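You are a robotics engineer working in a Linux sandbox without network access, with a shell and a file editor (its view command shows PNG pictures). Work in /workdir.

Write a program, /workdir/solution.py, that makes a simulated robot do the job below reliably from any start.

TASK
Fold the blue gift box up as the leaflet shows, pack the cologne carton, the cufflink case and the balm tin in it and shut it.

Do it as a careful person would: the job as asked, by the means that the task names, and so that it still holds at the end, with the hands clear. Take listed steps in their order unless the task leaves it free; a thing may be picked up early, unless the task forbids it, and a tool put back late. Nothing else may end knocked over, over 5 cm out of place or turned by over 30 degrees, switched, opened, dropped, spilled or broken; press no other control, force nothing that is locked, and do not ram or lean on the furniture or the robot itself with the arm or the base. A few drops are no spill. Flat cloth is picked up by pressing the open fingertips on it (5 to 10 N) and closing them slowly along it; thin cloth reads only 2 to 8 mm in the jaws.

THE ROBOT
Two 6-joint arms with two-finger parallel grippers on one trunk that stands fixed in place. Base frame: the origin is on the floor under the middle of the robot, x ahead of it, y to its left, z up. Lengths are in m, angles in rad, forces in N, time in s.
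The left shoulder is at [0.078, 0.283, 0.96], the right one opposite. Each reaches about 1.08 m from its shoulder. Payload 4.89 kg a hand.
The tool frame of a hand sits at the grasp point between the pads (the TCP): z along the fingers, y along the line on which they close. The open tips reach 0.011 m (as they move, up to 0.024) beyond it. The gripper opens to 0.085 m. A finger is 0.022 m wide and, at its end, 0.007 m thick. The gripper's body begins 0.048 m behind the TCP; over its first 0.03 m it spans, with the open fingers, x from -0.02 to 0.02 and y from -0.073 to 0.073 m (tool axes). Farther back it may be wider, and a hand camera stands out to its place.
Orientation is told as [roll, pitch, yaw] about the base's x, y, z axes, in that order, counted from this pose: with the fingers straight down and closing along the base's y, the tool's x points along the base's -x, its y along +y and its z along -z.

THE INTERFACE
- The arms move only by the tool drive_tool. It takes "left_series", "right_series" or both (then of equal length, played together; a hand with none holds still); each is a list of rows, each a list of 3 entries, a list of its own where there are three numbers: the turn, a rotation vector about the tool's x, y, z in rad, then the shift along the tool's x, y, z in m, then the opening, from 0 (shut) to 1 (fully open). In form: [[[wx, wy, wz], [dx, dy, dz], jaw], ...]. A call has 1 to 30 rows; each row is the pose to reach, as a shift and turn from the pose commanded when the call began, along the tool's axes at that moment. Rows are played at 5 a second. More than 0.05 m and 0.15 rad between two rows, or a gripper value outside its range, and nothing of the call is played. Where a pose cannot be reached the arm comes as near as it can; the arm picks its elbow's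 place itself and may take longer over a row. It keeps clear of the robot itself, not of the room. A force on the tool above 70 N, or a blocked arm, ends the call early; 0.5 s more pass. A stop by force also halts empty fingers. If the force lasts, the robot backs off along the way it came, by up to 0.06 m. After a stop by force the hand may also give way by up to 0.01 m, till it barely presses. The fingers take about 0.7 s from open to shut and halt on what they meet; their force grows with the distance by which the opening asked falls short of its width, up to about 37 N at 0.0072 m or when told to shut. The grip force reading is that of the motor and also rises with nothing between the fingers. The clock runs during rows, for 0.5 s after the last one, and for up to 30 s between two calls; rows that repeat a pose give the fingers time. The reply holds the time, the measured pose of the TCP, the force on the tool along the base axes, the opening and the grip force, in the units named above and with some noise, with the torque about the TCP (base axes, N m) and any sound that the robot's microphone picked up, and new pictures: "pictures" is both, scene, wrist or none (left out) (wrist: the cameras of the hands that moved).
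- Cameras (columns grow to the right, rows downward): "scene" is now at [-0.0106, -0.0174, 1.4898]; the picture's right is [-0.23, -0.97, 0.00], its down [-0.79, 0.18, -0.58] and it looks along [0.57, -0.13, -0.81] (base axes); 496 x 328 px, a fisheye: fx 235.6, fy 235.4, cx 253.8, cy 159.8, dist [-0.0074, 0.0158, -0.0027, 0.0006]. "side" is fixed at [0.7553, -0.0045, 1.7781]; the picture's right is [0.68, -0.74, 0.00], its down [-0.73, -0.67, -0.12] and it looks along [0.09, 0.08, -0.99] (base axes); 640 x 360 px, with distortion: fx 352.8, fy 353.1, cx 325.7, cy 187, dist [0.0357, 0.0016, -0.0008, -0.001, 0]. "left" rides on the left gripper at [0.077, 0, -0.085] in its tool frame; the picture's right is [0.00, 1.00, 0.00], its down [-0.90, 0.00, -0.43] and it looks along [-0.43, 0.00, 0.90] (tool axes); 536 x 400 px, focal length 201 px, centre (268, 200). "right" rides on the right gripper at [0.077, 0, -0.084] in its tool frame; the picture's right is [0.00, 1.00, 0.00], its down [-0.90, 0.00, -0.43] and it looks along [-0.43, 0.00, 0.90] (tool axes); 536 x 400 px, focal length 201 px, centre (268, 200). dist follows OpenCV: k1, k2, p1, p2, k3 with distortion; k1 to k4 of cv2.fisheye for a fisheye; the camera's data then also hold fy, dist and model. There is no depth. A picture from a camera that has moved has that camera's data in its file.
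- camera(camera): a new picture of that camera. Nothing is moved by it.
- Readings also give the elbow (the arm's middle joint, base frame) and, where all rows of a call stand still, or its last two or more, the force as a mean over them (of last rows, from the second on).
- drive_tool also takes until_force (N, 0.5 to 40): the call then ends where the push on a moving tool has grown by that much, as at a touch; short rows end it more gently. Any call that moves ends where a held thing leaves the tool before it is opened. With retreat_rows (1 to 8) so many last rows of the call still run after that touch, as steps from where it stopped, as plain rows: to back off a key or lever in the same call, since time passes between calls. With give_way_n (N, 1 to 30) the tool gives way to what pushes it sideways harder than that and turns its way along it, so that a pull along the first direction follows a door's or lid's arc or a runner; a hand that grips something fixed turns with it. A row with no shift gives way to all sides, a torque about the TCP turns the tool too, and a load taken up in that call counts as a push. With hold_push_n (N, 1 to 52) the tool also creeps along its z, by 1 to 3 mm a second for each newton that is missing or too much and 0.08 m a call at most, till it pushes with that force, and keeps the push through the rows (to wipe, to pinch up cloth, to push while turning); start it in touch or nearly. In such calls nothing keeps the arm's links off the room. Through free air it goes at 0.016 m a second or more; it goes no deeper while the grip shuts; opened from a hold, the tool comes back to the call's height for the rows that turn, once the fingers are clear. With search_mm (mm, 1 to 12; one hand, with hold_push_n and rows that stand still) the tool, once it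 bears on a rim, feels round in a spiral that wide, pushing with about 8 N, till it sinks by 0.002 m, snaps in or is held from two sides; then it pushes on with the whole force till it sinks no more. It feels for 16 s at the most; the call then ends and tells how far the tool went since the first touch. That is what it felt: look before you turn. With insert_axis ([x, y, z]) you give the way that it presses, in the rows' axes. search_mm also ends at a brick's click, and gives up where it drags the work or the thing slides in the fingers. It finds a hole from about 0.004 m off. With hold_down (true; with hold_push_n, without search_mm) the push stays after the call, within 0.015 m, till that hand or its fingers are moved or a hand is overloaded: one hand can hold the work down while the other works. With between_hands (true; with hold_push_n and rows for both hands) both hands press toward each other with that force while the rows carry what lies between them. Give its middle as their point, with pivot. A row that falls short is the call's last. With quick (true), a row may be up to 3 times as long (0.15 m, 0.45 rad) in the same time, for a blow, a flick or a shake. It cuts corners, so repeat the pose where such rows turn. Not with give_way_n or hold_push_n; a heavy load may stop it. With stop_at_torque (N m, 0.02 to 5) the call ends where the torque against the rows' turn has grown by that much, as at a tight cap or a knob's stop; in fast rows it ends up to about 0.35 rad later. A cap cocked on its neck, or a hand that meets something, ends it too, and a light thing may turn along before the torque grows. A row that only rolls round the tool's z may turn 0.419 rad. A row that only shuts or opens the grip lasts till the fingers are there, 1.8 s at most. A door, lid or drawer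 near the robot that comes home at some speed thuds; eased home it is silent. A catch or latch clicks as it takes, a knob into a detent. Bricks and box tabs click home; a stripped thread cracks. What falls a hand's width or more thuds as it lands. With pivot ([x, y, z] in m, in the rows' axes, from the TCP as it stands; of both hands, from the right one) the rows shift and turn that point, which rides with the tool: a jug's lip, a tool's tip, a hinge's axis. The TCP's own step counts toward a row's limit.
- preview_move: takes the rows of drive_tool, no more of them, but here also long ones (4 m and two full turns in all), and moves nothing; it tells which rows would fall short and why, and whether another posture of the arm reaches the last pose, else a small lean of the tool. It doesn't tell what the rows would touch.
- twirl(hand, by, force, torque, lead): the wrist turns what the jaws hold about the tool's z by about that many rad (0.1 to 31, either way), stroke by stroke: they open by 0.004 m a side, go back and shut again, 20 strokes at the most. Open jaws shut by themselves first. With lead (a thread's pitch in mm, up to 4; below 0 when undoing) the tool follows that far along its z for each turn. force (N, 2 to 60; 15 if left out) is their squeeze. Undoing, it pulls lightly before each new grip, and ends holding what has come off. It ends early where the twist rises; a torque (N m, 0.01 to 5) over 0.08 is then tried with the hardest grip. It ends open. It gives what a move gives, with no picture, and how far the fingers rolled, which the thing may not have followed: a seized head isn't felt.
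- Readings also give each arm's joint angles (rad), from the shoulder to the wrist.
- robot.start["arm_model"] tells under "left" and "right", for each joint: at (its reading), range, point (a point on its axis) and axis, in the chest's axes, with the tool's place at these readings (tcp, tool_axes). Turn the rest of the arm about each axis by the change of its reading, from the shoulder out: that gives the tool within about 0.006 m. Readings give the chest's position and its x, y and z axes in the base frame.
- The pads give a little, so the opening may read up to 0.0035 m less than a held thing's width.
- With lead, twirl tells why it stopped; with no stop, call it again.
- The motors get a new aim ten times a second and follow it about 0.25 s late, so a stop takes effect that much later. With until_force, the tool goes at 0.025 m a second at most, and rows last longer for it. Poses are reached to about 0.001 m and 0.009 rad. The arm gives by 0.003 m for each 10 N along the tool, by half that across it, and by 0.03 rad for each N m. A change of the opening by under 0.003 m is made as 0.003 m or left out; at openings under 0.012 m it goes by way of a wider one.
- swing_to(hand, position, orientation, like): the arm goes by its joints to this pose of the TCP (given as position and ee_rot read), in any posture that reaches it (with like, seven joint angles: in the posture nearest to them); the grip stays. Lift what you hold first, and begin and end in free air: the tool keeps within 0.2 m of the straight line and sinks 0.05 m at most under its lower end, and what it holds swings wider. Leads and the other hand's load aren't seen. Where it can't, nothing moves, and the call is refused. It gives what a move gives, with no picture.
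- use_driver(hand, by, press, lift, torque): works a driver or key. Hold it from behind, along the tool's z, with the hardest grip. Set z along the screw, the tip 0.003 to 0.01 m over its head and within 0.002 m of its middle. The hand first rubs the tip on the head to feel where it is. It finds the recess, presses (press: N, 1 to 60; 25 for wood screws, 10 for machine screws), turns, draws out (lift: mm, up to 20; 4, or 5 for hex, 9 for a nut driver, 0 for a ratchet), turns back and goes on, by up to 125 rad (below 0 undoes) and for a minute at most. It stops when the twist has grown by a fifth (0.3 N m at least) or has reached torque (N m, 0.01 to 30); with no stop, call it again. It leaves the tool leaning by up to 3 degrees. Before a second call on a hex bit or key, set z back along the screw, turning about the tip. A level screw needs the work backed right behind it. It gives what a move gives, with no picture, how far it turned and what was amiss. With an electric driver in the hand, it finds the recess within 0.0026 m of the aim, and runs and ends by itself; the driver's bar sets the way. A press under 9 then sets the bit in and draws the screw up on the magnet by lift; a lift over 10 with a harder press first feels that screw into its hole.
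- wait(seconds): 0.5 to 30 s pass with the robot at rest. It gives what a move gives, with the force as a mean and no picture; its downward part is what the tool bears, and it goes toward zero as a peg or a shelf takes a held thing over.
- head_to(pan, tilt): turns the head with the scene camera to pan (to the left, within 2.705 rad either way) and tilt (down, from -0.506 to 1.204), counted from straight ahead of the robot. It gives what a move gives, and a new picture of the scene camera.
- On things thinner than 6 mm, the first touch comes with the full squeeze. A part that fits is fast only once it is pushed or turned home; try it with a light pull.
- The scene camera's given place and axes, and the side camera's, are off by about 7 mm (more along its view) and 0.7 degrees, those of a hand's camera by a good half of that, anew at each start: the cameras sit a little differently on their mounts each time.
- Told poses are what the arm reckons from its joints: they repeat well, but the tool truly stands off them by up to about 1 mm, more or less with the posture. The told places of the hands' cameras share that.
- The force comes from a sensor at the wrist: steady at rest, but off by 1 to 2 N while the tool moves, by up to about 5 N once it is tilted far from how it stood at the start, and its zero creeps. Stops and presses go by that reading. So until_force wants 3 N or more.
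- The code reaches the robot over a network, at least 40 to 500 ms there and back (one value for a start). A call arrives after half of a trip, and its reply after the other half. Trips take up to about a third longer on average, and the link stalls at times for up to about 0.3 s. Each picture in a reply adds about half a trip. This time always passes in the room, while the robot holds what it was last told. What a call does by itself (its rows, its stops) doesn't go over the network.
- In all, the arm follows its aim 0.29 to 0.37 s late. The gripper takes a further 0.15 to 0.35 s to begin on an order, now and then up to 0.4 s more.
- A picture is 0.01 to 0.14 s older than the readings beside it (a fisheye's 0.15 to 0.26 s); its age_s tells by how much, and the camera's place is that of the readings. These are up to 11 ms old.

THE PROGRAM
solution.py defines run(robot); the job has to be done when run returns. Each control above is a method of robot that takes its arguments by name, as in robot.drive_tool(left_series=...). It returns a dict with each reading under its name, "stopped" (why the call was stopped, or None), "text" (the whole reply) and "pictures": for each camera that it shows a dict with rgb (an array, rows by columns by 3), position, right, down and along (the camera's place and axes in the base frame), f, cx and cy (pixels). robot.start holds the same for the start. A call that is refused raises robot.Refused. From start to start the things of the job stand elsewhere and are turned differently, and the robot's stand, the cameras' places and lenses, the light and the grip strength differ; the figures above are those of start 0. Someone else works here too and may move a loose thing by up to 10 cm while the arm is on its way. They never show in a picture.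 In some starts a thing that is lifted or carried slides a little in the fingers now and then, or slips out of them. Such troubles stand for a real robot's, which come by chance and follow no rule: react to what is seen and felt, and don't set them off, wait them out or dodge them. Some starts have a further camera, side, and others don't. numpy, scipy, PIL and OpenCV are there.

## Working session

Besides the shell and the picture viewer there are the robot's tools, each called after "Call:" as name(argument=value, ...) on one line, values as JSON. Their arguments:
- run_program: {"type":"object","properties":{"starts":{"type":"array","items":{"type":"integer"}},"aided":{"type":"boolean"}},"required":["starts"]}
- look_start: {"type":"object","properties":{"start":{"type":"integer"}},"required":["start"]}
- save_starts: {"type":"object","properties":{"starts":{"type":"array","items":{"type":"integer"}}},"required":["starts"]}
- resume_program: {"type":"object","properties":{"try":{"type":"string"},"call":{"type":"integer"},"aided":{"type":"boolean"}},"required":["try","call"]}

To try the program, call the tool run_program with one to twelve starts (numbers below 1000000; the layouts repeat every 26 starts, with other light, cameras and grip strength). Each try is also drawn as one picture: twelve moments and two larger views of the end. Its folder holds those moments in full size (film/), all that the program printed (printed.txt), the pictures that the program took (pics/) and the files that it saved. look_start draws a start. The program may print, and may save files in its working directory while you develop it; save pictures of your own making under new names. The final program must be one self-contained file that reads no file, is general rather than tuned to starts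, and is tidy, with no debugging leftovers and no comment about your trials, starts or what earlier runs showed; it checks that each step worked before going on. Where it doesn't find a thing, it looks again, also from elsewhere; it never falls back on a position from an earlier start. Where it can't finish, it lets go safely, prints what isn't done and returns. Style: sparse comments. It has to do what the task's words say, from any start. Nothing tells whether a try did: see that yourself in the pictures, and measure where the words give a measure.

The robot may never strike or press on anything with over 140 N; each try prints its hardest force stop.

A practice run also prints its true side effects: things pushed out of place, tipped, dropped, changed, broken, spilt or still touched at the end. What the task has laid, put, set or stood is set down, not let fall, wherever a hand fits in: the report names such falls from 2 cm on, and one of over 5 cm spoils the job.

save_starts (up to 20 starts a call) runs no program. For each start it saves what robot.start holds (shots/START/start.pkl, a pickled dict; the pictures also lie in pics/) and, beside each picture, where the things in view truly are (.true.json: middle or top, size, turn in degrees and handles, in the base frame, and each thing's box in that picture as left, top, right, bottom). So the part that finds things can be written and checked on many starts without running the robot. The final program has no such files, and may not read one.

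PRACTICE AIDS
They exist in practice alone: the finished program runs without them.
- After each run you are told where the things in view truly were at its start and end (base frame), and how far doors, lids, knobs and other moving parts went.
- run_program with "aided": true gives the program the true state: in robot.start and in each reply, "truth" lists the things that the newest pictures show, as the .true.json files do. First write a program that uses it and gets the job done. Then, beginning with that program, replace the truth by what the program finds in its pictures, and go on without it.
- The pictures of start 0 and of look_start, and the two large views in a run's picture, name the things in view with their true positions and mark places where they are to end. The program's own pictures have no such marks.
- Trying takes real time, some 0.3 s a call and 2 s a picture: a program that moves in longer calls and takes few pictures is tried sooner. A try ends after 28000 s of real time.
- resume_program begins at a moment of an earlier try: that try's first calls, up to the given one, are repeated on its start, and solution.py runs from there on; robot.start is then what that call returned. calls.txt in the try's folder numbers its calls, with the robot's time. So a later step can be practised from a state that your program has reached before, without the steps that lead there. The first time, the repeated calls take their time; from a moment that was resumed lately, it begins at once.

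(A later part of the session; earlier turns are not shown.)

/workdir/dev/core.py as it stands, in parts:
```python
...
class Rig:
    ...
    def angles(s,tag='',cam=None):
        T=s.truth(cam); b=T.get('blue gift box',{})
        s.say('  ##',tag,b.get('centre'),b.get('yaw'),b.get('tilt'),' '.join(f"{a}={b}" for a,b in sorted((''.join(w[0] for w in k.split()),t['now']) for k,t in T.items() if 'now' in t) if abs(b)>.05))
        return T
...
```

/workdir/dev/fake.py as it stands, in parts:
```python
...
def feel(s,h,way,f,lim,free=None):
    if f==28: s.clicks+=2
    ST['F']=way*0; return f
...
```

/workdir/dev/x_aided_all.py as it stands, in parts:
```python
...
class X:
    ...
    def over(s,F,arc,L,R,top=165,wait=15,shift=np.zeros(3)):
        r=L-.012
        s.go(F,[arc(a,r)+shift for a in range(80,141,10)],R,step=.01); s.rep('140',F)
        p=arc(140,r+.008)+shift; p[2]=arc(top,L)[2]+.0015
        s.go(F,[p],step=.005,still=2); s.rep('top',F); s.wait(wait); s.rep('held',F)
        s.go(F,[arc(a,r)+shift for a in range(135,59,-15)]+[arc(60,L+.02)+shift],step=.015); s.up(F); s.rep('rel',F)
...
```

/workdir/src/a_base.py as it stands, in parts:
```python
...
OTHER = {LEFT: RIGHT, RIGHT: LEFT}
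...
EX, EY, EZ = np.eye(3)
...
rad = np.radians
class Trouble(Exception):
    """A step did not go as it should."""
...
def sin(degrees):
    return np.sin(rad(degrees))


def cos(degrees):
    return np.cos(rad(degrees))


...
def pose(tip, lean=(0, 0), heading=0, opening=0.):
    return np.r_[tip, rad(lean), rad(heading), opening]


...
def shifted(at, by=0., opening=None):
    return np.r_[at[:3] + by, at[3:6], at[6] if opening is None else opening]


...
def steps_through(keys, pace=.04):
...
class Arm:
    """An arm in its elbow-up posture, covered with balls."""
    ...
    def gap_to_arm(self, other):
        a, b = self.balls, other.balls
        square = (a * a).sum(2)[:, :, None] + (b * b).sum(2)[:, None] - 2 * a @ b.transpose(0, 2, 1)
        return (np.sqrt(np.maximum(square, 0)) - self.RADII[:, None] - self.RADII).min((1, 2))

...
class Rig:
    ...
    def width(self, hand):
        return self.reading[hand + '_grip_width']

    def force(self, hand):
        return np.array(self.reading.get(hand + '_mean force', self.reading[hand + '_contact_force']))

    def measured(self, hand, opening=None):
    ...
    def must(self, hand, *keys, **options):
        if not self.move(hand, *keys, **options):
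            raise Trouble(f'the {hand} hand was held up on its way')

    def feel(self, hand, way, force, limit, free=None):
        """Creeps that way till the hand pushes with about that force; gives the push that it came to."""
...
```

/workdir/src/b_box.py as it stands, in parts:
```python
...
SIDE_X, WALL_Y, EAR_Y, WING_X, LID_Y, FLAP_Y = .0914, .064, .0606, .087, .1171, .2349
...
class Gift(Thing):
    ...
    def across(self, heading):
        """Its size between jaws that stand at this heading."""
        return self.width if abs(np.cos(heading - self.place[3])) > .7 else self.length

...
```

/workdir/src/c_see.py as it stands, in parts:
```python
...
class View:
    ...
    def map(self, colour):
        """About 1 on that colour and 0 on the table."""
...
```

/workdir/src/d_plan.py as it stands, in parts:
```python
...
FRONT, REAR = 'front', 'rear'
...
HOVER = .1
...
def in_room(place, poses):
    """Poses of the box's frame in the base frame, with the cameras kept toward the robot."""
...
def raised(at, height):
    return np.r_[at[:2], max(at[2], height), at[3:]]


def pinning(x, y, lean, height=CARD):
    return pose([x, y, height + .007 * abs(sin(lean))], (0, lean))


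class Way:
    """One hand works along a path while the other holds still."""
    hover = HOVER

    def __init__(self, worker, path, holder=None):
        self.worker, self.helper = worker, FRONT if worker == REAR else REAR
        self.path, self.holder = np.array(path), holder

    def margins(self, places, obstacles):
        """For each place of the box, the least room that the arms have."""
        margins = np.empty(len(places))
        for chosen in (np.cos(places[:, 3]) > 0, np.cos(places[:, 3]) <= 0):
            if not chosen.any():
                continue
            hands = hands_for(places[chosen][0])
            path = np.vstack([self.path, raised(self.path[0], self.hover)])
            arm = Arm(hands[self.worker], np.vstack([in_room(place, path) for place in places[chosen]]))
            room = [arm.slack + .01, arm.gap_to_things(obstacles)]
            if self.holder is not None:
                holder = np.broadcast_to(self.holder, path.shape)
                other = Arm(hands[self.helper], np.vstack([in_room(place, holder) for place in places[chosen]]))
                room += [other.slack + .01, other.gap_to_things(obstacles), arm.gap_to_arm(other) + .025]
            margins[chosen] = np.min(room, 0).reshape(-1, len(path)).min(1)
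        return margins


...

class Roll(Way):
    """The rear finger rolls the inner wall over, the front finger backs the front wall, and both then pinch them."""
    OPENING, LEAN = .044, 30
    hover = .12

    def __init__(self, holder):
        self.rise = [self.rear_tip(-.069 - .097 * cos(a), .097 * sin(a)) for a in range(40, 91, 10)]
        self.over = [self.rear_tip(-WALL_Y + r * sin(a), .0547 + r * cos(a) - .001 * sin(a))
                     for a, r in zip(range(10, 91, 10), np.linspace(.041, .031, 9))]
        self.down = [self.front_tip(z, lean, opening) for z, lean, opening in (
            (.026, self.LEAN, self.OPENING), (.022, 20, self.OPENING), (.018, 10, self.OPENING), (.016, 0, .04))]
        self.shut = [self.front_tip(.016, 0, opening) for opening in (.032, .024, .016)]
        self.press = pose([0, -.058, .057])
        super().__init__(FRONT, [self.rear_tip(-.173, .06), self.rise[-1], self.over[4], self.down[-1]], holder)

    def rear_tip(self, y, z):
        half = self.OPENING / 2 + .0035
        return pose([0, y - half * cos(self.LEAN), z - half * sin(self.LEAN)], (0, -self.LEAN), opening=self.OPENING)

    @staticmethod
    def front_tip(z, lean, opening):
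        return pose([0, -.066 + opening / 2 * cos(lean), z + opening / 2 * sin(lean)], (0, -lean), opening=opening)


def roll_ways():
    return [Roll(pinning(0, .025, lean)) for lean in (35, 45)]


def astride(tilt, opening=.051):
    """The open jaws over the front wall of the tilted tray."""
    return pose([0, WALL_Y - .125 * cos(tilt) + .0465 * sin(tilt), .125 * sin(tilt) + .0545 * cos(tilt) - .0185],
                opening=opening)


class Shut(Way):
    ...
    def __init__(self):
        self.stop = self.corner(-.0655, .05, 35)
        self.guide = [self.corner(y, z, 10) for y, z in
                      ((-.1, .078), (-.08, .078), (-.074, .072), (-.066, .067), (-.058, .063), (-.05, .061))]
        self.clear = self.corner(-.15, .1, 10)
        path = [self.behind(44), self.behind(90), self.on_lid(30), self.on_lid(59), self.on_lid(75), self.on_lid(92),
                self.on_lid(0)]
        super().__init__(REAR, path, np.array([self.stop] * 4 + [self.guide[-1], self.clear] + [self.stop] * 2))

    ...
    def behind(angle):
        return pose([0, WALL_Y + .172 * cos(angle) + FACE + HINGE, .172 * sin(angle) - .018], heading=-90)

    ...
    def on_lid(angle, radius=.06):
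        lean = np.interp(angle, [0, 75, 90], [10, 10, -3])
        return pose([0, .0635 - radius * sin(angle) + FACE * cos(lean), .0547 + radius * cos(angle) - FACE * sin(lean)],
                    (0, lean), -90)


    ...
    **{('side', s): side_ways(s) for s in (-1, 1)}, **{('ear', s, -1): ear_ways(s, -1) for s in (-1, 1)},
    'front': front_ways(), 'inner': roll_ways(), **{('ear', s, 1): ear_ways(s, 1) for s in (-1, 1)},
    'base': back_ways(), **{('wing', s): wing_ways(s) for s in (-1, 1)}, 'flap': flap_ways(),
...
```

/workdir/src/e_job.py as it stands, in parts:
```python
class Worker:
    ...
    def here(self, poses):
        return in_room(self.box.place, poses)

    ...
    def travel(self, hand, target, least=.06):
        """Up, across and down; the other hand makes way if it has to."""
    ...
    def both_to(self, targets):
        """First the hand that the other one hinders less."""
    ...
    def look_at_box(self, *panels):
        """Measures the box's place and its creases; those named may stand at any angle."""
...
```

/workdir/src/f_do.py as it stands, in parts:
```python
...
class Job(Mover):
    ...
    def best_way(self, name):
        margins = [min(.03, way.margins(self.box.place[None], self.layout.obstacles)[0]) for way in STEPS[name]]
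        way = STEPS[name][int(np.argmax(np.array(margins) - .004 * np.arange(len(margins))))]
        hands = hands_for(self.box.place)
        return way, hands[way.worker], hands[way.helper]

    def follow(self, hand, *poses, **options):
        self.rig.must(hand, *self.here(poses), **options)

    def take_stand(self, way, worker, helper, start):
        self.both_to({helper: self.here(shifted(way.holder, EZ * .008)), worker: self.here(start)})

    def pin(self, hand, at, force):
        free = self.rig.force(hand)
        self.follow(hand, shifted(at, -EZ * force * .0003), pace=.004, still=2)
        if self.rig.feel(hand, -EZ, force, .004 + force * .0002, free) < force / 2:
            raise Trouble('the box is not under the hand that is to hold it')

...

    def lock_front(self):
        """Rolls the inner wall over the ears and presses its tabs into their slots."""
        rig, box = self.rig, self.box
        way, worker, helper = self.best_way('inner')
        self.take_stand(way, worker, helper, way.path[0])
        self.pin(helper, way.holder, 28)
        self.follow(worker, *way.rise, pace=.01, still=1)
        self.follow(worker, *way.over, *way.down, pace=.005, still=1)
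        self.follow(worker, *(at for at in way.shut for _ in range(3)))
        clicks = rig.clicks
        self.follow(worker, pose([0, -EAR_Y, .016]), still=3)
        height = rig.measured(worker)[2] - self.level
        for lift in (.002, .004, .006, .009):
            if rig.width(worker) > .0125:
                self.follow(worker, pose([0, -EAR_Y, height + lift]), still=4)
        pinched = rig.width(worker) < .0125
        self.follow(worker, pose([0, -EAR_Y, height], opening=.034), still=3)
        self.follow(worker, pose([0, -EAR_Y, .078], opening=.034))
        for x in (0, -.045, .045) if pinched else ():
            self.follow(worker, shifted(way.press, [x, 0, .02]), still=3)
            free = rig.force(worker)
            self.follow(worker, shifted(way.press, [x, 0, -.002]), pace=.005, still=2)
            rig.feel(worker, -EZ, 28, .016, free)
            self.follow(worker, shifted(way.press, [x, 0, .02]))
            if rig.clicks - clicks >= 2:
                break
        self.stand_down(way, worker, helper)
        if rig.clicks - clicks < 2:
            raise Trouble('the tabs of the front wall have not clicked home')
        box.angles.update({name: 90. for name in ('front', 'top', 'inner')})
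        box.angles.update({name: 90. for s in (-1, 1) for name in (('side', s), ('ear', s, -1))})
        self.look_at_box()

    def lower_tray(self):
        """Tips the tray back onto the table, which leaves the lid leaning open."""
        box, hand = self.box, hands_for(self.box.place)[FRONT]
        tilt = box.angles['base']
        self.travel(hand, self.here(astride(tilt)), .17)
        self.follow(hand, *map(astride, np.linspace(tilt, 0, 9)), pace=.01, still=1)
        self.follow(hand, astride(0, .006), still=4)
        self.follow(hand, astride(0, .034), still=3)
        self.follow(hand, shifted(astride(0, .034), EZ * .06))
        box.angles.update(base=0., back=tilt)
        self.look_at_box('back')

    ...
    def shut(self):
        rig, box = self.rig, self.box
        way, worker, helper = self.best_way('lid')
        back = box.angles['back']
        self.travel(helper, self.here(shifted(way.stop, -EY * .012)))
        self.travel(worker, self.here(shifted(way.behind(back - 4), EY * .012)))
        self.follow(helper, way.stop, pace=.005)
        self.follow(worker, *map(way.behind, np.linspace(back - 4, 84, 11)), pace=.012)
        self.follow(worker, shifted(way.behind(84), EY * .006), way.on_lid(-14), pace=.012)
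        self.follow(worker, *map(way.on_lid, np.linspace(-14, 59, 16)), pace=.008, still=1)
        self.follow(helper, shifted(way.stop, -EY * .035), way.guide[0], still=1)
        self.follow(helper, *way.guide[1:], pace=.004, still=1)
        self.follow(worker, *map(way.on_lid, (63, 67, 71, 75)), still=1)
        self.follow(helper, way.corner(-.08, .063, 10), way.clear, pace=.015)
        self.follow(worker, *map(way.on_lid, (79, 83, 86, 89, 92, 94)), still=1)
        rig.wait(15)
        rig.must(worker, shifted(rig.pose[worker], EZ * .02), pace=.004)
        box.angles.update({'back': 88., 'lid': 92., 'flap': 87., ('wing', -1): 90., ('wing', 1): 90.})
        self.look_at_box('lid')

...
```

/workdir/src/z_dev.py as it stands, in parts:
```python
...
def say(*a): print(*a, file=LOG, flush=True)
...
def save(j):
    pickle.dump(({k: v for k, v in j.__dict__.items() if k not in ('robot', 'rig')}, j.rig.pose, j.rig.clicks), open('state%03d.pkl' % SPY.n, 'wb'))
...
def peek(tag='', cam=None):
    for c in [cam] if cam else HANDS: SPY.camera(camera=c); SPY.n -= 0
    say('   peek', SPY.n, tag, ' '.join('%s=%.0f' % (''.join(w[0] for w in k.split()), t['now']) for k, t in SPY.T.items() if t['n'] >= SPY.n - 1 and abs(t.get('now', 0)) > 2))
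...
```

```bash
cd /workdir && python3 - <<'E'
p='src/d_plan.py'; s=open(p).read()
a=s.index("class Roll(Way):"); b=s.index("def astride")
s=s[:a]+'''class Roll(Way):
    """The rear finger rolls the inner wall over and the jaws pinch the double wall; the other hand presses it home."""
    OPENING, LEAN = .048, 30
    hover = .12

    def __init__(self, s):
        self.x = s * .042
        self.rise = [self.rear_tip(-.069 - .097 * cos(a), .097 * sin(a)) for a in range(40, 91, 10)]
        self.over = [self.rear_tip(-WALL_Y + .0405 * sin(a), .0547 + .0405 * cos(a) - .002 * sin(a))
                     for a in range(10, 91, 10)]
        self.down = [self.rear_tip(-.0235, z, lean) for z, lean in ((.04, self.LEAN), (.028, 20), (.016, 0))]
        self.shut = [shifted(self.pinch(opening), EY * (opening / 4 - .003)) for opening in (.04, .032, .024, .016)]
        self.pin = pinning(self.x, .025, 35)
        self.press = pose([-s * .061, -.059, .063], (-s * 40, 5))
        path = [self.rear_tip(-.173, .06), self.rise[-1], self.over[4], self.down[-1], self.pinch()]
        super().__init__(FRONT, path, np.array([self.pin] * 4 + [self.press]))

    def rear_tip(self, y, z, lean=LEAN):
        half = self.OPENING / 2 + .0035
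        return pose([self.x, y - half * cos(lean), z - half * sin(lean)], (0, -lean), opening=self.OPENING)

    def pinch(self, opening=0., height=.016):
        return pose([self.x, -EAR_Y, height], opening=opening)


'''+s[b:]
s=s.replace("'inner': roll_ways()","'inner': [Roll(1), Roll(-1)]")
open(p,'w').write(s)
E
cat > /tmp/roll2.txt <<'E'
way, worker, helper = j.best_way('inner'); rig=j.rig; say(way.x)
j.both_to({helper: j.here(shifted(way.pin, EZ * .008)), worker: j.here(way.path[0])}); j.pin(helper, way.pin, 28)
for tag,seg in [('rise',way.rise),('o50',way.over[:5]),('o90',way.over[5:]),('d30',way.down[:1]),('d20',way.down[1:2]),('d0',way.down[2:])]:
    j.follow(worker,*seg,pace=.005,still=1); peek(tag,helper)
j.follow(worker, *(at for at in way.shut for _ in range(3)));  peek('s',helper)
j.follow(worker, way.pinch(), still=3); peek('shut',helper)
height = rig.measured(worker)[2] - j.level
for lift in (.002, .004, .006, .009):
    if rig.width(worker) > .0125:
        j.follow(worker, way.pinch(0, height + lift), still=4); peek('lift',helper)
j.box.angles.update(front=90., top=90., inner=90.)
rig.must(helper, shifted(rig.pose[helper], EZ*.03))
j.travel(helper, j.here(shifted(way.press, EZ*.012)))
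save(j)
free=rig.force(helper)
j.follow(helper, way.press, pace=.005, still=2)
say(rig.feel(helper,-EZ,24,.02,free)); peek('press',helper)
for o in (.0125,0,.0125,0,.03):
    j.follow(worker, way.pinch(o,height), still=5); peek('o%.0f'%(o*1e3),helper)
    say(rig.feel(helper,-EZ,32,.006,free)); peek('press',helper)
E
dev/rs 31 228 "$(cat /tmp/roll2.txt)"
```

```text
(no output)
```

Call:
resume_program(try="031_start1", call=228, aided=true)

```text
start 1: the program ran to its end; ended at 510 s after 0 calls; force stops 0; side effects: none; picture: runs/043_start1/film.png
truly, at the start (base frame, m): blue gift box middle [0.675, 0.152, 0.741], turned -31.0 degrees; cologne carton middle [0.927, 0.121, 0.751], turned -1.0 degrees; blue gift box inside top [0.675, 0.153, 0.743], turned -31.0 degrees; cufflink case middle [0.482, -0.022, 0.751], turned -19.0 degrees; balm tin middle [0.948, -0.002, 0.75], turned 34.0 degrees; blue gift box inner wall middle [0.598, 0.023, 0.741], turned to -0.0 degrees (shut 90.0, open 0.0); blue gift box wall top middle [0.613, 0.048, 0.741], turned to -0.0 degrees (shut 90.0, open 0.0); blue gift box left back ear middle [0.619, 0.289, 0.741], turned to 0.0 degrees (shut 90.0, open 0.0); blue gift box left side middle [0.573, 0.212, 0.741], turned to -0.0 degrees (shut 90.0, open 0.0); blue gift box right front ear middle [0.73, 0.014, 0.741], turned to -0.0 degrees (shut 90.0, open 0.0); blue gift box front wall middle [0.628, 0.074, 0.741], turned to -0.0 degrees (shut 90.0, open 0.0); blue gift box left lid wing middle [0.675, 0.36, 0.741], turned to 0.0 degrees (shut 90.0, open 0.0); blue gift box left front ear middle [0.527, 0.135, 0.741], turned to -0.0 degrees (shut 90.0, open 0.0); blue gift box back wall middle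 [0.721, 0.23, 0.741], turned to -0.0 degrees (shut 90.0, open 0.0); blue gift box lid middle [0.765, 0.303, 0.741], turned to -0.0 degrees (shut 90.0, open 0.0); blue gift box right side middle [0.776, 0.091, 0.741], turned to -0.0 degrees (shut 90.0, open 0.0)
truly, at the end (base frame, m): blue gift box middle [0.667, 0.141, 0.742], turned -31.0 degrees; cologne carton middle [0.927, 0.121, 0.751], turned -1.0 degrees; blue gift box inside top [0.668, 0.142, 0.743], turned -31.0 degrees; cufflink case middle [0.482, -0.022, 0.751], turned -19.0 degrees; balm tin middle [0.948, -0.002, 0.75], turned 34.0 degrees; blue gift box inner wall middle [0.601, 0.03, 0.795], turned to 1.4 degrees (shut 90.0, open 0.0); blue gift box wall top middle [0.609, 0.044, 0.77], turned to 26.5 degrees (shut 90.0, open 0.0); blue gift box right front ear middle [0.696, 0.057, 0.773], turned to 96.4 degrees (shut 90.0, open 0.0); blue gift box front wall middle [0.622, 0.066, 0.754], turned to 28.9 degrees (shut 90.0, open 0.0); blue gift box right back ear middle [0.799, 0.167, 0.767], turned to -7.9 degrees (shut 90.0, open 0.0); blue gift box left front ear middle [0.58, 0.126, 0.772], turned to 98.0 degrees (shut 90.0, open 0.0); blue gift box lid middle [0.757, 0.293, 0.742], turned to -0.0 degrees (shut 90.0, open 0.0); blue gift box back wall middle [0.713, 0.219, 0.742], turned to 0.0 degrees (shut 90.0, open 0.0); blue gift box right lid wing middle [0.85, 0.241, 0.742], turned to 0.0 degrees (shut 90.0, open 0.0); blue gift box right side middle [0.75, 0.092, 0.768], turned to 79.4 degrees (shut 90.0, open 0.0); blue gift box left back ear middle [0.627, 0.269, 0.767], turned to -6.7 degrees (shut 90.0, open 0.0)
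truly, parts that move: blue gift box inner wall turns from 90 (shut) to 0 (open) degrees: -0 at the start, -0 to 1.4 on the way, 1.4 at the end; blue gift box wall top turns from 90 (shut) to 0 (open) degrees: -0 at the start, -0 to 26.5 on the way, 26.5 at the end; blue gift box left back ear turns from 90 (shut) to 0 (open) degrees: 0 at the start, -6.7 to 0 on the way, -6.7 at the end; blue gift box left side turns from 90 (shut) to 0 (open) degrees: -0 at the start, -0 to -0 on the way, -0 at the end; blue gift box right front ear turns from 90 (shut) to 0 (open) degrees: -0 at the start, -0 to 96.4 on the way, 96.4 at the end; blue gift box front wall turns from 90 (shut) to 0 (open) degrees: -0 at the start, -0 to 28.9 on the way, 28.9 at the end; blue gift box left lid wing turns from 90 (shut) to 0 (open) degrees: 0 at the start, 0 to 0 on the way, 0 at the end; blue gift box left front ear turns from 90 (shut) to 0 (open) degrees: -0 at the start, -0 to 98 on the way, 98 at the end
FAILED ValueError('operands could not be broadcast together with remapped shapes [original->remapped]: (5,7)  and requested shape (6,7)')
```

```bash
cd /workdir && dev/lg; dev/raw 43 233 290
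```

```text
== /workdir/runs/043_start1
FAILED at 228 ValueError('operands could not be broadcast together with remapped shapes [original->remapped]: (5,7)  and requested shape (6,7)') [('best_way', 1433), ('margins', 748), ('broadcast_to', 410), ('_broadcast_
end 228 0s real 0 cpu 0
```

```bash
cd /workdir && python3 - <<'E'
p='src/d_plan.py'; s=open(p).read()
s=s.replace('''    """One hand works along a path while the other holds still."""
    hover = HOVER

    def __init__(self, worker, path, holder=None):
        self.worker, self.helper = worker, FRONT if worker == REAR else REAR
        self.path, self.holder = np.array(path), holder
''','''    """One hand works along a path while the other holds still; later they may stand in further pairs of poses."""
    hover = HOVER

    def __init__(self, worker, path, holder=None, later=()):
        self.worker, self.helper = worker, FRONT if worker == REAR else REAR
        self.path, self.holder = np.array(path), holder
        self.stands = [(at, holder) for at in (*path, raised(path[0], self.hover))] + list(later)
''')
s=s.replace('''            path = np.vstack([self.path, raised(self.path[0], self.hover)])
''','''            path, holder = zip(*self.stands)
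''')
s=s.replace('''                holder = np.broadcast_to(self.holder, path.shape)
''','')
s=s.replace('''        self.pin = pinning(self.x, .025, 35)
''','')
s=s.replace('''        path = [self.rear_tip(-.173, .06), self.rise[-1], self.over[4], self.down[-1], self.pinch()]
        super().__init__(FRONT, path, np.array([self.pin] * 4 + [self.press]))
''','''        super().__init__(FRONT, [self.rear_tip(-.173, .06), self.rise[-1], self.over[4], self.down[-1]],
                         pinning(self.x, .025, 35), [(self.pinch(), self.press)])
''')
old=s[s.index("        path = [self.behind(44), self.behind(90)"):s.index("    @staticmethod\n    def corner")]
s=s.replace(old,'''        super().__init__(REAR, [self.behind(44), self.behind(90), *map(self.on_lid, (0, 30, 59))], self.stop,
                         [(self.on_lid(75), self.guide[-1]), (self.on_lid(92), self.clear)])

''')
open(p,'w').write(s)
E
sed -i 's/way\.pin/way.holder/g' /tmp/roll2.txt; dev/rs 31 228 "$(cat /tmp/roll2.txt)"; python3 dev/fake.py 1 2>&1 | tail -3
```

```text
1 ok slide LOCK TRAY carry-ol20 carry-ol carry-ar20 carry-al carry-ul SHUT | 897s 264c 45p leaf48 arm-2 sl10 cpu12
```

Call:
resume_program(try="031_start1", call=228, aided=true)

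```text
start 1: the program ran to its end; ended at 540 s after 18 calls; force stops 0; side effects: gift box is still touched; gift box front is still touched; gift box inner is still touched; picture: runs/044_start1/film.png
truly, at the start (base frame, m): blue gift box middle [0.675, 0.152, 0.741], turned -31.0 degrees; cologne carton middle [0.927, 0.121, 0.751], turned -1.0 degrees; blue gift box inside top [0.675, 0.153, 0.743], turned -31.0 degrees; cufflink case middle [0.482, -0.022, 0.751], turned -19.0 degrees; balm tin middle [0.948, -0.002, 0.75], turned 34.0 degrees; blue gift box inner wall middle [0.598, 0.023, 0.741], turned to -0.0 degrees (shut 90.0, open 0.0); blue gift box wall top middle [0.613, 0.048, 0.741], turned to -0.0 degrees (shut 90.0, open 0.0); blue gift box left back ear middle [0.619, 0.289, 0.741], turned to 0.0 degrees (shut 90.0, open 0.0); blue gift box left side middle [0.573, 0.212, 0.741], turned to -0.0 degrees (shut 90.0, open 0.0); blue gift box right front ear middle [0.73, 0.014, 0.741], turned to -0.0 degrees (shut 90.0, open 0.0); blue gift box front wall middle [0.628, 0.074, 0.741], turned to -0.0 degrees (shut 90.0, open 0.0); blue gift box left lid wing middle [0.675, 0.36, 0.741], turned to 0.0 degrees (shut 90.0, open 0.0); blue gift box left front ear middle [0.527, 0.135, 0.741], turned to -0.0 degrees (shut 90.0, open 0.0); blue gift box back wall middle [0.721, 0.23, 0.741], turned to -0.0 degrees (shut 90.0, open 0.0); blue gift box lid middle [0.765, 0.303, 0.741], turned to -0.0 degrees (shut 90.0, open 0.0); blue gift box right side middle [0.776, 0.091, 0.741], turned to -0.0 degrees (shut 90.0, open 0.0)
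truly, at the end (base frame, m): blue gift box middle [0.668, 0.141, 0.741], turned -31.0 degrees; cologne carton middle [0.927, 0.121, 0.751], turned -1.0 degrees; blue gift box inside top [0.669, 0.142, 0.743], turned -31.0 degrees; cufflink case middle [0.482, -0.022, 0.751], turned -19.0 degrees; balm tin middle [0.948, -0.002, 0.75], turned 34.0 degrees; blue gift box right front ear middle [0.69, 0.056, 0.768], turned to 89.5 degrees (shut 90.0, open 0.0); blue gift box inner wall middle [0.642, 0.096, 0.77], turned to 81.8 degrees (shut 90.0, open 0.0); blue gift box front wall middle [0.635, 0.085, 0.768], turned to 88.8 degrees (shut 90.0, open 0.0); blue gift box wall top middle [0.636, 0.088, 0.795], turned to 83.8 degrees (shut 90.0, open 0.0); blue gift box right side middle [0.747, 0.094, 0.768], turned to 89.8 degrees (shut 90.0, open 0.0); blue gift box back wall middle [0.714, 0.219, 0.742], turned to 0.0 degrees (shut 90.0, open 0.0); blue gift box right back ear middle [0.796, 0.169, 0.768], turned to -7.9 degrees (shut 90.0, open 0.0); blue gift box left front ear middle [0.583, 0.12, 0.768], turned to 89.5 degrees (shut 90.0, open 0.0); blue gift box left side middle [0.589, 0.188, 0.768], turned to 89.8 degrees (shut 90.0, open 0.0); blue gift box lid middle [0.758, 0.292, 0.742], turned to -0.0 degrees (shut 90.0, open 0.0); blue gift box left back ear middle [0.632, 0.267, 0.768], turned to -6.7 degrees (shut 90.0, open 0.0)
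truly, parts that move: blue gift box inner wall turns from 90 (shut) to 0 (open) degrees: -0 at the start, -0 to 81.8 on the way, 81.8 at the end; blue gift box wall top turns from 90 (shut) to 0 (open) degrees: -0 at the start, -0 to 94.9 on the way, 83.8 at the end; blue gift box left back ear turns from 90 (shut) to 0 (open) degrees: 0 at the start, -6.7 to 0 on the way, -6.7 at the end; blue gift box left side turns from 90 (shut) to 0 (open) degrees: -0 at the start, -0 to 91.5 on the way, 89.8 at the end; blue gift box right front ear turns from 90 (shut) to 0 (open) degrees: -0 at the start, -0 to 104.2 on the way, 89.5 at the end; blue gift box front wall turns from 90 (shut) to 0 (open) degrees: -0 at the start, -0 to 89.3 on the way, 88.8 at the end; blue gift box left lid wing turns from 90 (shut) to 0 (open) degrees: 0 at the start, 0 to 0 on the way, 0 at the end; blue gift box left front ear turns from 90 (shut) to 0 (open) degrees: -0 at the start, -0 to 103.5 on the way, 89.5 at the end
FAILED AttributeError("'Roll' object has no attribute 'holderch'")
```

```bash
cd /workdir && dev/lg; dev/raw 44 233 290
```

```text
== /workdir/runs/044_start1
0.042
   peek 234 rise iw=5 wt=38 rs=79 rbe=-8 rfe=96 fw=69 lfe=98 ls=81 lbe=-7
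   peek 236 o50 iw=10 wt=54 rs=79 rbe=-8 rfe=96 fw=85 lfe=98 ls=81 lbe=-7
   peek 238 o90 iw=13 wt=84 rs=89 rbe=-8 rfe=104 fw=88 lfe=104 ls=89 lbe=-7
   peek 240 d30 iw=16 wt=89 rs=92 rbe=-8 rfe=104 fw=88 lfe=103 ls=92 lbe=-7
   peek 242 d20 iw=45 wt=88 rs=90 rbe=-8 rfe=92 fw=89 lfe=92 ls=90 lbe=-7
   peek 244 d0 iw=46 wt=95 rs=90 rbe=-8 rfe=90 fw=88 lfe=90 ls=90 lbe=-7
   peek 246 s iw=82 wt=84 rs=90 rbe=-8 rfe=90 fw=89 lfe=90 ls=90 lbe=-7
FAILED at 246 AttributeError("'Roll' object has no attribute 'holderch'") []
end 246 540s real 41 cpu 1
233 d r [43. 25.5 4.4] [-4.6 -1.6 23.3] w0.0/34 [41.6 -93.2 83.4] [1.3 -2. -0.8] w47.9/0
235 d r [43.1 25.6 4.4] [-3.9 -1.4 23.1] w0.0/34 [42.2 -57.3 67.4] [-0.2 -0.9 2.4] w48.4/2
237 d r [43.2 25.6 4.4] [-3.7 -1.3 23.3] w0.0/34 [42.1 -46.8 41.5] [0.9 -0.6 3.8] w48.4/2
239 d r [43.2 25.6 4.4] [-2.8 -1.1 22.2] w0.0/34 [42.2 -46.9 35.8] [-0.3 -4.8 15.6] w49.3/5
241 d r [43.3 25.7 4.4] [-3.5 -1.2 22.6] w0.0/34 [41.8 -49.3 20.] [0.7 -0.3 1.6] w48.4/0
243 d r [43.3 25.8 4.4] [-3. -1.3 23.1] w0.0/34 [41.5 -50.9 17.7] [1.3 1. 1.4] w48.4/1
245 d r [43.5 25.5 4.4] [-3.2 -2.1 23.5] w0.0/34 [41. -57.2 16.1] [-0.8 7.3 -0.2] w19.9/17
```

```bash
cd /workdir && sed -i 's/way\.holderch/way.pinch/g' /tmp/roll2.txt; dev/rs 31 228 "$(cat /tmp/roll2.txt)"
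```

```text
(no output)
```

Call:
resume_program(try="031_start1", call=228, aided=true)

```text
start 1: the program ran to its end; ended at 562 s after 29 calls; force stops 1, the hardest at 94 N; side effects: gift box front is still touched; gift box inner is still touched; gift box flap is still touched; picture: runs/045_start1/film.png
truly, at the start (base frame, m): blue gift box middle [0.675, 0.152, 0.741], turned -31.0 degrees; cologne carton middle [0.927, 0.121, 0.751], turned -1.0 degrees; blue gift box inside top [0.675, 0.153, 0.743], turned -31.0 degrees; cufflink case middle [0.482, -0.022, 0.751], turned -19.0 degrees; balm tin middle [0.948, -0.002, 0.75], turned 34.0 degrees; blue gift box inner wall middle [0.598, 0.023, 0.741], turned to -0.0 degrees (shut 90.0, open 0.0); blue gift box wall top middle [0.613, 0.048, 0.741], turned to -0.0 degrees (shut 90.0, open 0.0); blue gift box left back ear middle [0.619, 0.289, 0.741], turned to 0.0 degrees (shut 90.0, open 0.0); blue gift box left side middle [0.573, 0.212, 0.741], turned to -0.0 degrees (shut 90.0, open 0.0); blue gift box right front ear middle [0.73, 0.014, 0.741], turned to -0.0 degrees (shut 90.0, open 0.0); blue gift box front wall middle [0.628, 0.074, 0.741], turned to -0.0 degrees (shut 90.0, open 0.0); blue gift box left lid wing middle [0.675, 0.36, 0.741], turned to 0.0 degrees (shut 90.0, open 0.0); blue gift box left front ear middle [0.527, 0.135, 0.741], turned to -0.0 degrees (shut 90.0, open 0.0); blue gift box back wall middle [0.721, 0.23, 0.741], turned to -0.0 degrees (shut 90.0, open 0.0); blue gift box lid middle [0.765, 0.303, 0.741], turned to -0.0 degrees (shut 90.0, open 0.0); blue gift box right side middle [0.776, 0.091, 0.741], turned to -0.0 degrees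 (shut 90.0, open 0.0)
truly, at the end (base frame, m): blue gift box middle [0.593, 0.005, 0.791], turned 2.0 degrees; cologne carton middle [0.927, 0.121, 0.751], turned -1.0 degrees; blue gift box inside top [0.593, 0.007, 0.792], turned 2.0 degrees; cufflink case middle [0.482, -0.022, 0.751], turned -19.0 degrees; balm tin middle [0.948, -0.002, 0.75], turned 34.0 degrees; blue gift box right front ear middle [0.658, -0.051, 0.822], turned to 89.9 degrees (shut 90.0, open 0.0); blue gift box inner wall middle [0.595, -0.05, 0.823], turned to 106.7 degrees (shut 90.0, open 0.0); blue gift box front wall middle [0.595, -0.057, 0.822], turned to 90.3 degrees (shut 90.0, open 0.0); blue gift box lid flap middle [0.588, 0.128, 0.827], turned to 86.8 degrees (shut 90.0, open 0.0); blue gift box wall top middle [0.595, -0.052, 0.849], turned to 73.5 degrees (shut 90.0, open 0.0); blue gift box lid middle [0.59, 0.092, 0.774], turned to 154.3 degrees (shut 90.0, open 0.0); blue gift box right side middle [0.685, 0.01, 0.818], turned to 88.5 degrees (shut 90.0, open 0.0); blue gift box left front ear middle [0.532, -0.056, 0.822], turned to 89.9 degrees (shut 90.0, open 0.0); blue gift box back wall middle [0.591, 0.056, 0.764], turned to -115.7 degrees (shut 90.0, open 0.0); blue gift box left lid wing middle [0.483, 0.093, 0.773], turned to -12.6 degrees (shut 90.0, open 0.0); blue gift box left back ear middle [0.483, 0.089, 0.811], turned to -29.2 degrees (shut 90.0, open 0.0)
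truly, parts that move: blue gift box inner wall turns from 90 (shut) to 0 (open) degrees: -0 at the start, -0 to 108.3 on the way, 106.7 at the end; blue gift box wall top turns from 90 (shut) to 0 (open) degrees: -0 at the start, -0 to 89.7 on the way, 73.5 at the end; blue gift box left back ear turns from 90 (shut) to 0 (open) degrees: 0 at the start, -29.2 to 0 on the way, -29.2 at the end; blue gift box left side turns from 90 (shut) to 0 (open) degrees: -0 at the start, -0 to 91.5 on the way, 88.5 at the end; blue gift box right front ear turns from 90 (shut) to 0 (open) degrees: -0 at the start, -0 to 104 on the way, 89.9 at the end; blue gift box front wall turns from 90 (shut) to 0 (open) degrees: -0 at the start, -0 to 90.4 on the way, 90.3 at the end; blue gift box left lid wing turns from 90 (shut) to 0 (open) degrees: 0 at the start, -12.6 to 0 on the way, -12.6 at the end; blue gift box left front ear turns from 90 (shut) to 0 (open) degrees: -0 at the start, -0 to 103 on the way, 89.9 at the end
FAILED Trouble('the right hand was held up on its way')
```

```bash
cd /workdir && dev/lg; dev/raw 45 243 290
```

```text
== /workdir/runs/045_start1
0.042
   peek 234 rise iw=5 wt=39 rs=79 rbe=-8 rfe=96 fw=68 lfe=98 ls=81 lbe=-7
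   peek 236 o50 iw=10 wt=56 rs=79 rbe=-8 rfe=96 fw=83 lfe=98 ls=81 lbe=-7
   peek 238 o90 iw=13 wt=86 rs=89 rbe=-8 rfe=104 fw=86 lfe=103 ls=89 lbe=-7
   peek 240 d30 iw=15 wt=89 rs=92 rbe=-8 rfe=104 fw=87 lfe=103 ls=92 lbe=-7
   peek 242 d20 iw=48 wt=85 rs=89 rbe=-8 rfe=89 fw=87 lfe=90 ls=89 lbe=-7
   peek 244 d0 iw=52 wt=90 rs=89 rbe=-8 rfe=90 fw=88 lfe=90 ls=89 lbe=-7
   peek 246 s iw=84 wt=82 rs=89 rbe=-8 rfe=90 fw=89 lfe=90 ls=89 lbe=-7
   peek 248 shut iw=108 wt=72 rs=88 rbe=-8 rfe=90 fw=90 lfe=90 ls=88 lbe=-7
0.050000000000000044
   peek 256 press iw=107 wt=73 rs=88 bw=-16 rbe=-8 rfe=90 fw=90 lfe=90 ls=88 lbe=-7
   !! 257 ['stops so far: 1, the hardest at 94 N', 'stopped in row 20 (left hand): the force on the tool passed its limit at 94 N (the readings are from after the stop); the commanded pose is ']
FAILED at 257 Trouble('the right hand was held up on its way') [('follow', 1437), ('must', 235)]
end 257 562s real 83 cpu 1
243 d r [43.5 25.9 4.3] [-3.1 -1.3 22.7] w0.0/34 [41.8 -51.3 17.8] [0.5 1.1 1.3] w48.4/1
245 d r [43.6 25.6 4.3] [-3.2 -2. 23.6] w0.0/33 [41.1 -57.5 15.5] [-0.3 7.5 -0.2] w19.6/12
247 d r [43.8 25.7 4.5] [-2. -1.6 22.6] w0.0/34 [41.5 -61.9 16.2] [-3.2 -2.5 0.9] w9.5/25
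249 d l [42.3 24.5 24.1] [0.3 1.1 -1.2] w0.0/34 [42.6 -61. 16.1] [-0.6 -0.7 -0.5] w9.2/25
250 d r [42.7 25.3 24.5] [0. 0.9 -0.9] w0.0/34 [113.4 -768.3 360.5] [1.3 2.1 -0.8] w9.5/40
251 d l [-60.3 -58.8 75.4] [-0.2 -0.4 0.7] w0.0/34 [113.5 -768.4 360.4] [1.4 1.8 -0.6] w9.5/40
252 d l [-60.6 -58.6 63.3] [-0.7 -0.5 1.] w0.0/34 [113.5 -768.5 360.4] [1.1 1.5 -0.6] w9.5/40
253 d l [-60.8 -58.9 55.9] [-0.7 -0.2 0.5] w0.0/34 [113.5 -768.4 360.4] [1.3 1.8 -0.5] w9.5/40
254 d l [-60.6 -58.8 48.5] [-0.3 -0.4 0.8] w0.0/34 [113.5 -768.4 360.4] [1.4 1.6 -0.8] w9.5/40
255 d l [-60.5 -58.9 43.4] [-0.4 -0.3 0.5] w0.0/34 [113.5 -768.4 360.4] [1.2 2. -0.6] w9.5/40
257 d r [-74.7 -37.3 37.7] [-0.9 7.7 1.5] w0.0/0 [70.7 -183.5 69.9] [-0.9 -5.1 1.6] w19.6/30
```

```bash
cd /workdir && cat > dev/t9.py <<'E'
exec(open('/workdir/dev/ld.py').read())
places=[np.array([x,y,.74,rad(a)]) for x,y,a in [(.668,.141,-31),(.7,0,0),(.6,0,0),(.75,0,0),(.65,-.1,20),(.7,.05,-15)]]
w_=Roll(1)
for via in [pose([-.03,.03,.08],(-20,35)),pose([-.061,.03,.08],(-40,25)),pose([-.061,.01,.08],(-40,20))]:
  keys=[w_.holder,raised(w_.holder,.08),via,shifted(w_.press,EZ*.012),w_.press,shifted(w_.press,-EZ*.005)]
  rows=steps_through(keys,.015)
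  for P in places[:3]:
    w=Arm('right',in_room(P,[w_.pinch()])); h=Arm('left',in_room(P,rows))
    print((h.gap_to_arm(w)*1e3).round().astype(int),(h.slack.min()*1e3).round())
  print()
E
python3 dev/t9.py
```

```text
[13 13 17 19 17 19 25 32 41 51 56 42 29 18 10  6  4  7 13 18 21] 83.0
[13 13 17 19 17 19 25 32 41 51 56 42 29 18 10  6  4  7 13 18 21] 95.0
[13 13 17 19 17 19 25 32 41 51 56 42 29 18 10  6  4  7 13 18 21] 95.0

[13 13 17 19 17 19 24 30 39 45 46 49 55 63 51 40 30 22 15 12 13 18 21] 72.0
[13 13 17 19 17 19 24 30 39 45 46 49 55 63 51 40 30 22 15 12 13 18 21] 95.0
[13 13 17 19 17 19 24 30 39 45 46 49 55 63 51 40 30 22 15 12 13 18 21] 86.0

[13 13 17 19 17 17 20 26 33 31 29 31 36 44 35 26 19 14 12 13 18 21] 83.0
[13 13 17 19 17 17 20 26 33 31 29 31 36 44 35 26 19 14 12 13 18 21] 95.0
[13 13 17 19 17 17 20 26 33 31 29 31 36 44 35 26 19 14 12 13 18 21] 95.0
```

```bash
cd /workdir && python3 - <<'E'
p='src/d_plan.py'; s=open(p).read()
s=s.replace('''        self.press = pose([-s * .061, -.059, .063], (-s * 40, 5))
''','''        self.press = pose([-s * .061, -.059, .063], (-s * 40, 5))
        self.across = [pinning(self.x, .025, 35, .07), pose([-s * .061, .01, .08], (-s * 40, 20)),
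                       shifted(self.press, EZ * .01)]
''')
s=s.replace("pinning(self.x, .025, 35), [(self.pinch(), self.press)])","pinning(self.x, .025, 35), [(self.pinch(), at) for at in self.across])")
open(p,'w').write(s)
s=open('/tmp/roll2.txt').read()
s=s.replace('''rig.must(helper, shifted(rig.pose[helper], EZ*.03))
j.travel(helper, j.here(shifted(way.press, EZ*.012)))
''','''j.follow(helper,*way.across,pace=.025,still=2)
''').replace("pace=.005,still=1); peek(tag,helper)","pace=.005,still=1)")
open('/tmp/roll2.txt','w').write(s)
E
dev/rs 31 228 "$(cat /tmp/roll2.txt)"
```

```text
(no output)
```

Call:
resume_program(try="031_start1", call=228, aided=true)

```text
start 1: the program ran to its end; ended at 564 s after 36 calls; force stops 0; side effects: gift box roll is still touched; picture: runs/046_start1/film.png
truly, at the start (base frame, m): blue gift box middle [0.675, 0.152, 0.741], turned -31.0 degrees; cologne carton middle [0.927, 0.121, 0.751], turned -1.0 degrees; blue gift box inside top [0.675, 0.153, 0.743], turned -31.0 degrees; cufflink case middle [0.482, -0.022, 0.751], turned -19.0 degrees; balm tin middle [0.948, -0.002, 0.75], turned 34.0 degrees; blue gift box inner wall middle [0.598, 0.023, 0.741], turned to -0.0 degrees (shut 90.0, open 0.0); blue gift box wall top middle [0.613, 0.048, 0.741], turned to -0.0 degrees (shut 90.0, open 0.0); blue gift box left back ear middle [0.619, 0.289, 0.741], turned to 0.0 degrees (shut 90.0, open 0.0); blue gift box left side middle [0.573, 0.212, 0.741], turned to -0.0 degrees (shut 90.0, open 0.0); blue gift box right front ear middle [0.73, 0.014, 0.741], turned to -0.0 degrees (shut 90.0, open 0.0); blue gift box front wall middle [0.628, 0.074, 0.741], turned to -0.0 degrees (shut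 90.0, open 0.0); blue gift box left lid wing middle [0.675, 0.36, 0.741], turned to 0.0 degrees (shut 90.0, open 0.0); blue gift box left front ear middle [0.527, 0.135, 0.741], turned to -0.0 degrees (shut 90.0, open 0.0); blue gift box back wall middle [0.721, 0.23, 0.741], turned to -0.0 degrees (shut 90.0, open 0.0); blue gift box lid middle [0.765, 0.303, 0.741], turned to -0.0 degrees (shut 90.0, open 0.0); blue gift box right side middle [0.776, 0.091, 0.741], turned to -0.0 degrees (shut 90.0, open 0.0)
truly, at the end (base frame, m): blue gift box middle [0.669, 0.141, 0.742], turned -30.0 degrees; cologne carton middle [0.927, 0.121, 0.751], turned -1.0 degrees; blue gift box inside top [0.669, 0.143, 0.743], turned -30.0 degrees; cufflink case middle [0.482, -0.022, 0.751], turned -19.0 degrees; balm tin middle [0.948, -0.002, 0.75], turned 34.0 degrees; blue gift box right front ear middle [0.692, 0.057, 0.768], turned to 89.6 degrees (shut 90.0, open 0.0); blue gift box front wall middle [0.636, 0.086, 0.768], turned to 90.0 degrees (shut 90.0, open 0.0); blue gift box inner wall middle [0.64, 0.092, 0.768], turned to 89.3 degrees (shut 90.0, open 0.0); blue gift box wall top middle [0.638, 0.089, 0.795], turned to 89.9 degrees (shut 90.0, open 0.0); blue gift box left front ear middle [0.584, 0.12, 0.768], turned to 89.6 degrees (shut 90.0, open 0.0); blue gift box left side middle [0.589, 0.187, 0.768], turned to 89.2 degrees (shut 90.0, open 0.0); blue gift box right side middle [0.748, 0.095, 0.768], turned to 89.2 degrees (shut 90.0, open 0.0); blue gift box left back ear middle [0.631, 0.267, 0.768], turned to -6.7 degrees (shut 90.0, open 0.0); blue gift box right back ear middle [0.797, 0.171, 0.768], turned to -7.9 degrees (shut 90.0, open 0.0);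 blue gift box back wall middle [0.714, 0.22, 0.742], turned to -0.1 degrees (shut 90.0, open 0.0); blue gift box lid middle [0.757, 0.294, 0.742], turned to 0.0 degrees (shut 90.0, open 0.0)
truly, parts that move: blue gift box inner wall turns from 90 (shut) to 0 (open) degrees: -0 at the start, -0 to 108.6 on the way, 89.3 at the end; blue gift box wall top turns from 90 (shut) to 0 (open) degrees: -0 at the start, -0 to 95.8 on the way, 89.9 at the end; blue gift box left back ear turns from 90 (shut) to 0 (open) degrees: 0 at the start, -6.7 to 0 on the way, -6.7 at the end; blue gift box left side turns from 90 (shut) to 0 (open) degrees: -0 at the start, -0 to 91.5 on the way, 89.2 at the end; blue gift box right front ear turns from 90 (shut) to 0 (open) degrees: -0 at the start, -0 to 103.9 on the way, 89.6 at the end; blue gift box front wall turns from 90 (shut) to 0 (open) degrees: -0 at the start, -0 to 90.2 on the way, 90 at the end; blue gift box left lid wing turns from 90 (shut) to 0 (open) degrees: 0 at the start, 0 to 0 on the way, 0 at the end; blue gift box left front ear turns from 90 (shut) to 0 (open) degrees: -0 at the start, -0 to 102.9 on the way, 89.6 at the end
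```

```bash
cd /workdir && dev/lg; dev/raw 46 238 290
```

```text
== /workdir/runs/046_start1
0.042
   peek 240 s rfe=90 iw=81 fw=89 wt=84 rs=90 rbe=-8 lfe=90 ls=90 lbe=-7
   peek 242 shut rfe=90 iw=109 fw=90 wt=72 rs=89 rbe=-8 lfe=90 ls=88 lbe=-7
22.87
   peek 247 press rfe=90 iw=106 fw=90 wt=74 rs=89 rbe=-8 lfe=90 ls=88 lbe=-7
   !! 248 ['heard: click, click']
   peek 249 o12 rfe=90 iw=93 fw=90 wt=86 rs=89 rbe=-8 lfe=90 ls=89 lbe=-7
25.73
   peek 251 press rfe=90 iw=93 fw=90 wt=86 rs=89 rbe=-8 lfe=90 ls=89 lbe=-7
   peek 253 o0 rfe=90 iw=93 fw=90 wt=88 rs=89 rbe=-8 lfe=90 ls=89 lbe=-7
25.66
   peek 254 press rfe=90 iw=93 fw=90 wt=88 rs=89 rbe=-8 lfe=90 ls=89 lbe=-7
   peek 256 o12 rfe=90 iw=92 fw=90 wt=88 rs=89 rbe=-8 lfe=90 ls=89 lbe=-7
25.64
   peek 257 press rfe=90 iw=92 fw=90 wt=88 rs=89 rbe=-8 lfe=90 ls=89 lbe=-7
   peek 259 o0 rfe=90 iw=91 fw=90 wt=89 rs=89 rbe=-8 lfe=90 ls=89 lbe=-7
30.590000000000003
   peek 261 press rfe=90 iw=91 fw=90 wt=89 rs=89 rbe=-8 lfe=90 ls=89 lbe=-7
   peek 263 o30 rfe=90 iw=89 fw=90 wt=90 rs=89 rbe=-8 lfe=90 ls=89 lbe=-7
30.91
   peek 264 press rfe=90 iw=89 fw=90 wt=90 rs=89 rbe=-8 lfe=90 ls=89 lbe=-7
end 264 564s real 85 cpu 1
238 d r [43.3 25.7 4.4] [-3.6 -2. 23.7] w0.0/34 [41.7 -51. 17.1] [-0.7 0.6 2.6] w47.9/1
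239 d r [43.5 25.6 4.4] [-3.8 -2.7 23.9] w0.0/33 [41.2 -57.1 16.3] [-0.9 9.3 -0.2] w19.9/15
241 d r [43.4 25.5 4.2] [-2.8 -1.9 23.3] w0.0/34 [41.3 -62. 17.1] [-1.9 -1.9 2.4] w9.5/24
243 d l [-60.5 -59. 73.5] [-0.6 -0.2 0.6] w0.0/34 [42. -60.9 17.] [-0.2 0.2 3.5] w9.2/23
244 d l [-60.9 -58.7 64.9] [-0.5 -0.6 4.3] w0.0/34 [42. -60.9 17.] [-0.3 0.4 3.5] w9.2/23
245 d l [-60.9 -58.7 64.6] [-1.8 -1.4 16.7] w0.0/34 [42. -60.9 17.] [0.2 1.3 2.9] w9.2/23
246 d l [-60.7 -58.9 64.4] [-2. -1.5 23.8] w0.0/32 [42. -60.9 16.8] [1.2 1.9 2.] w9.2/23
248 d r [-60.6 -58.4 62.7] [-1.9 -0.3 20.3] w0.0/31 [41.8 -61.1 17.2] [-0.3 0.1 -0.3] w12.3/0
250 d l [-60.7 -58.1 62.7] [-2.7 -0.5 26.4] w0.0/32 [41.7 -61.1 17.3] [-0.5 0.1 -0.3] w12.3/0
252 d r [-60.7 -58. 62.6] [-2.5 -0.4 26.4] w0.0/32 [42.1 -60.8 17.5] [-0.7 -0.6 -0.3] w9.2/42
255 d r [-60.7 -58. 62.6] [-2.6 -0.5 26.2] w0.0/32 [41.9 -61. 18.] [-0.3 0.1 -0.6] w12.0/0
258 d r [-60.6 -57.9 62.4] [-2. -0.6 25.9] w0.0/32 [41.6 -61.1 17.3] [-2.5 -1.3 -0.4] w9.5/42
260 d l [-60.6 -57.8 62.4] [-2. -1.3 31.3] w0.0/32 [41.7 -61.1 17.3] [-2.9 -0.4 -0.3] w9.5/42
262 d r [-60.6 -58. 62.3] [-2.5 1.1 31.7] w0.0/32 [41.2 -61.1 17.7] [-0.6 -0.4 -0.3] w30.0/0
```

```bash
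cd /workdir && python3 - <<'E'
p='src/f_do.py'; s=open(p).read()
a=s.index("    def lock_front(self):"); b=s.index("    def lower_tray(self):")
s=s[:a]+'''    def lock_front(self):
        """Rolls the inner wall over the ears and presses its tabs into their slots."""
        rig, box, clicks = self.rig, self.box, self.rig.clicks
        way, worker, helper = self.best_way('inner')
        self.take_stand(way, worker, helper, way.path[0])
        self.pin(helper, way.holder, 26)
        self.follow(worker, *way.rise, pace=.01, still=1)
        for part in (way.over, way.down):
            self.follow(worker, *part, pace=.005, still=2)
        self.follow(worker, *(at for at in way.shut for _ in range(3)), way.pinch(), still=3)
        height = rig.measured(worker)[2] - self.level
        for lift in (.002, .004, .006, .009):
            if rig.width(worker) > .0125:
                self.follow(worker, way.pinch(0, height + lift), still=4)
        self.follow(helper, *way.across, pace=.025, still=2)
        free = rig.force(helper)
        self.follow(helper, way.press, pace=.005, still=2)
        for force in (24, 32, 40):
            rig.feel(helper, -EZ, force, .014, free)
            self.follow(worker, way.pinch(.0125, height), still=5)
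            if rig.clicks - clicks >= 2:
                break
            self.follow(worker, way.pinch(0, height), still=4)
        self.follow(worker, way.pinch(.03, height), still=4)
        rig.feel(helper, -EZ, 34, .006, free)
        self.follow(helper, *way.across[:0:-1], pace=.02)
        self.follow(worker, way.pinch(.03, way.hover), pace=.025)
        if rig.clicks == clicks:
            raise Trouble('the tabs of the front wall have not clicked home')
        box.angles.update({name: 90. for name in ('front', 'top', 'inner')})
        box.angles.update({name: 90. for s in (-1, 1) for name in (('side', s), ('ear', s, -1))})
        self.look_at_box()

'''+s[b:]
s=s.replace('''        self.travel(helper, self.here(shifted(way.stop, -EY * .012)))
        self.travel(worker, self.here(shifted(way.behind(back - 4), EY * .012)))
''','''        self.both_to({helper: self.here(shifted(way.stop, -EY * .012)),
                      worker: self.here(shifted(way.behind(back - 4), EY * .012))})
''')
open(p,'w').write(s)
s=open('dev/fake.py').read()
s=s.replace("if f==28: s.clicks+=2","if f==24: s.clicks+=2")
open('dev/fake.py','w').write(s)
E
dev/rs 31 228 "j.lock_front(); rest(j,('ear',-1,1))"
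```

```text
(no output)
```

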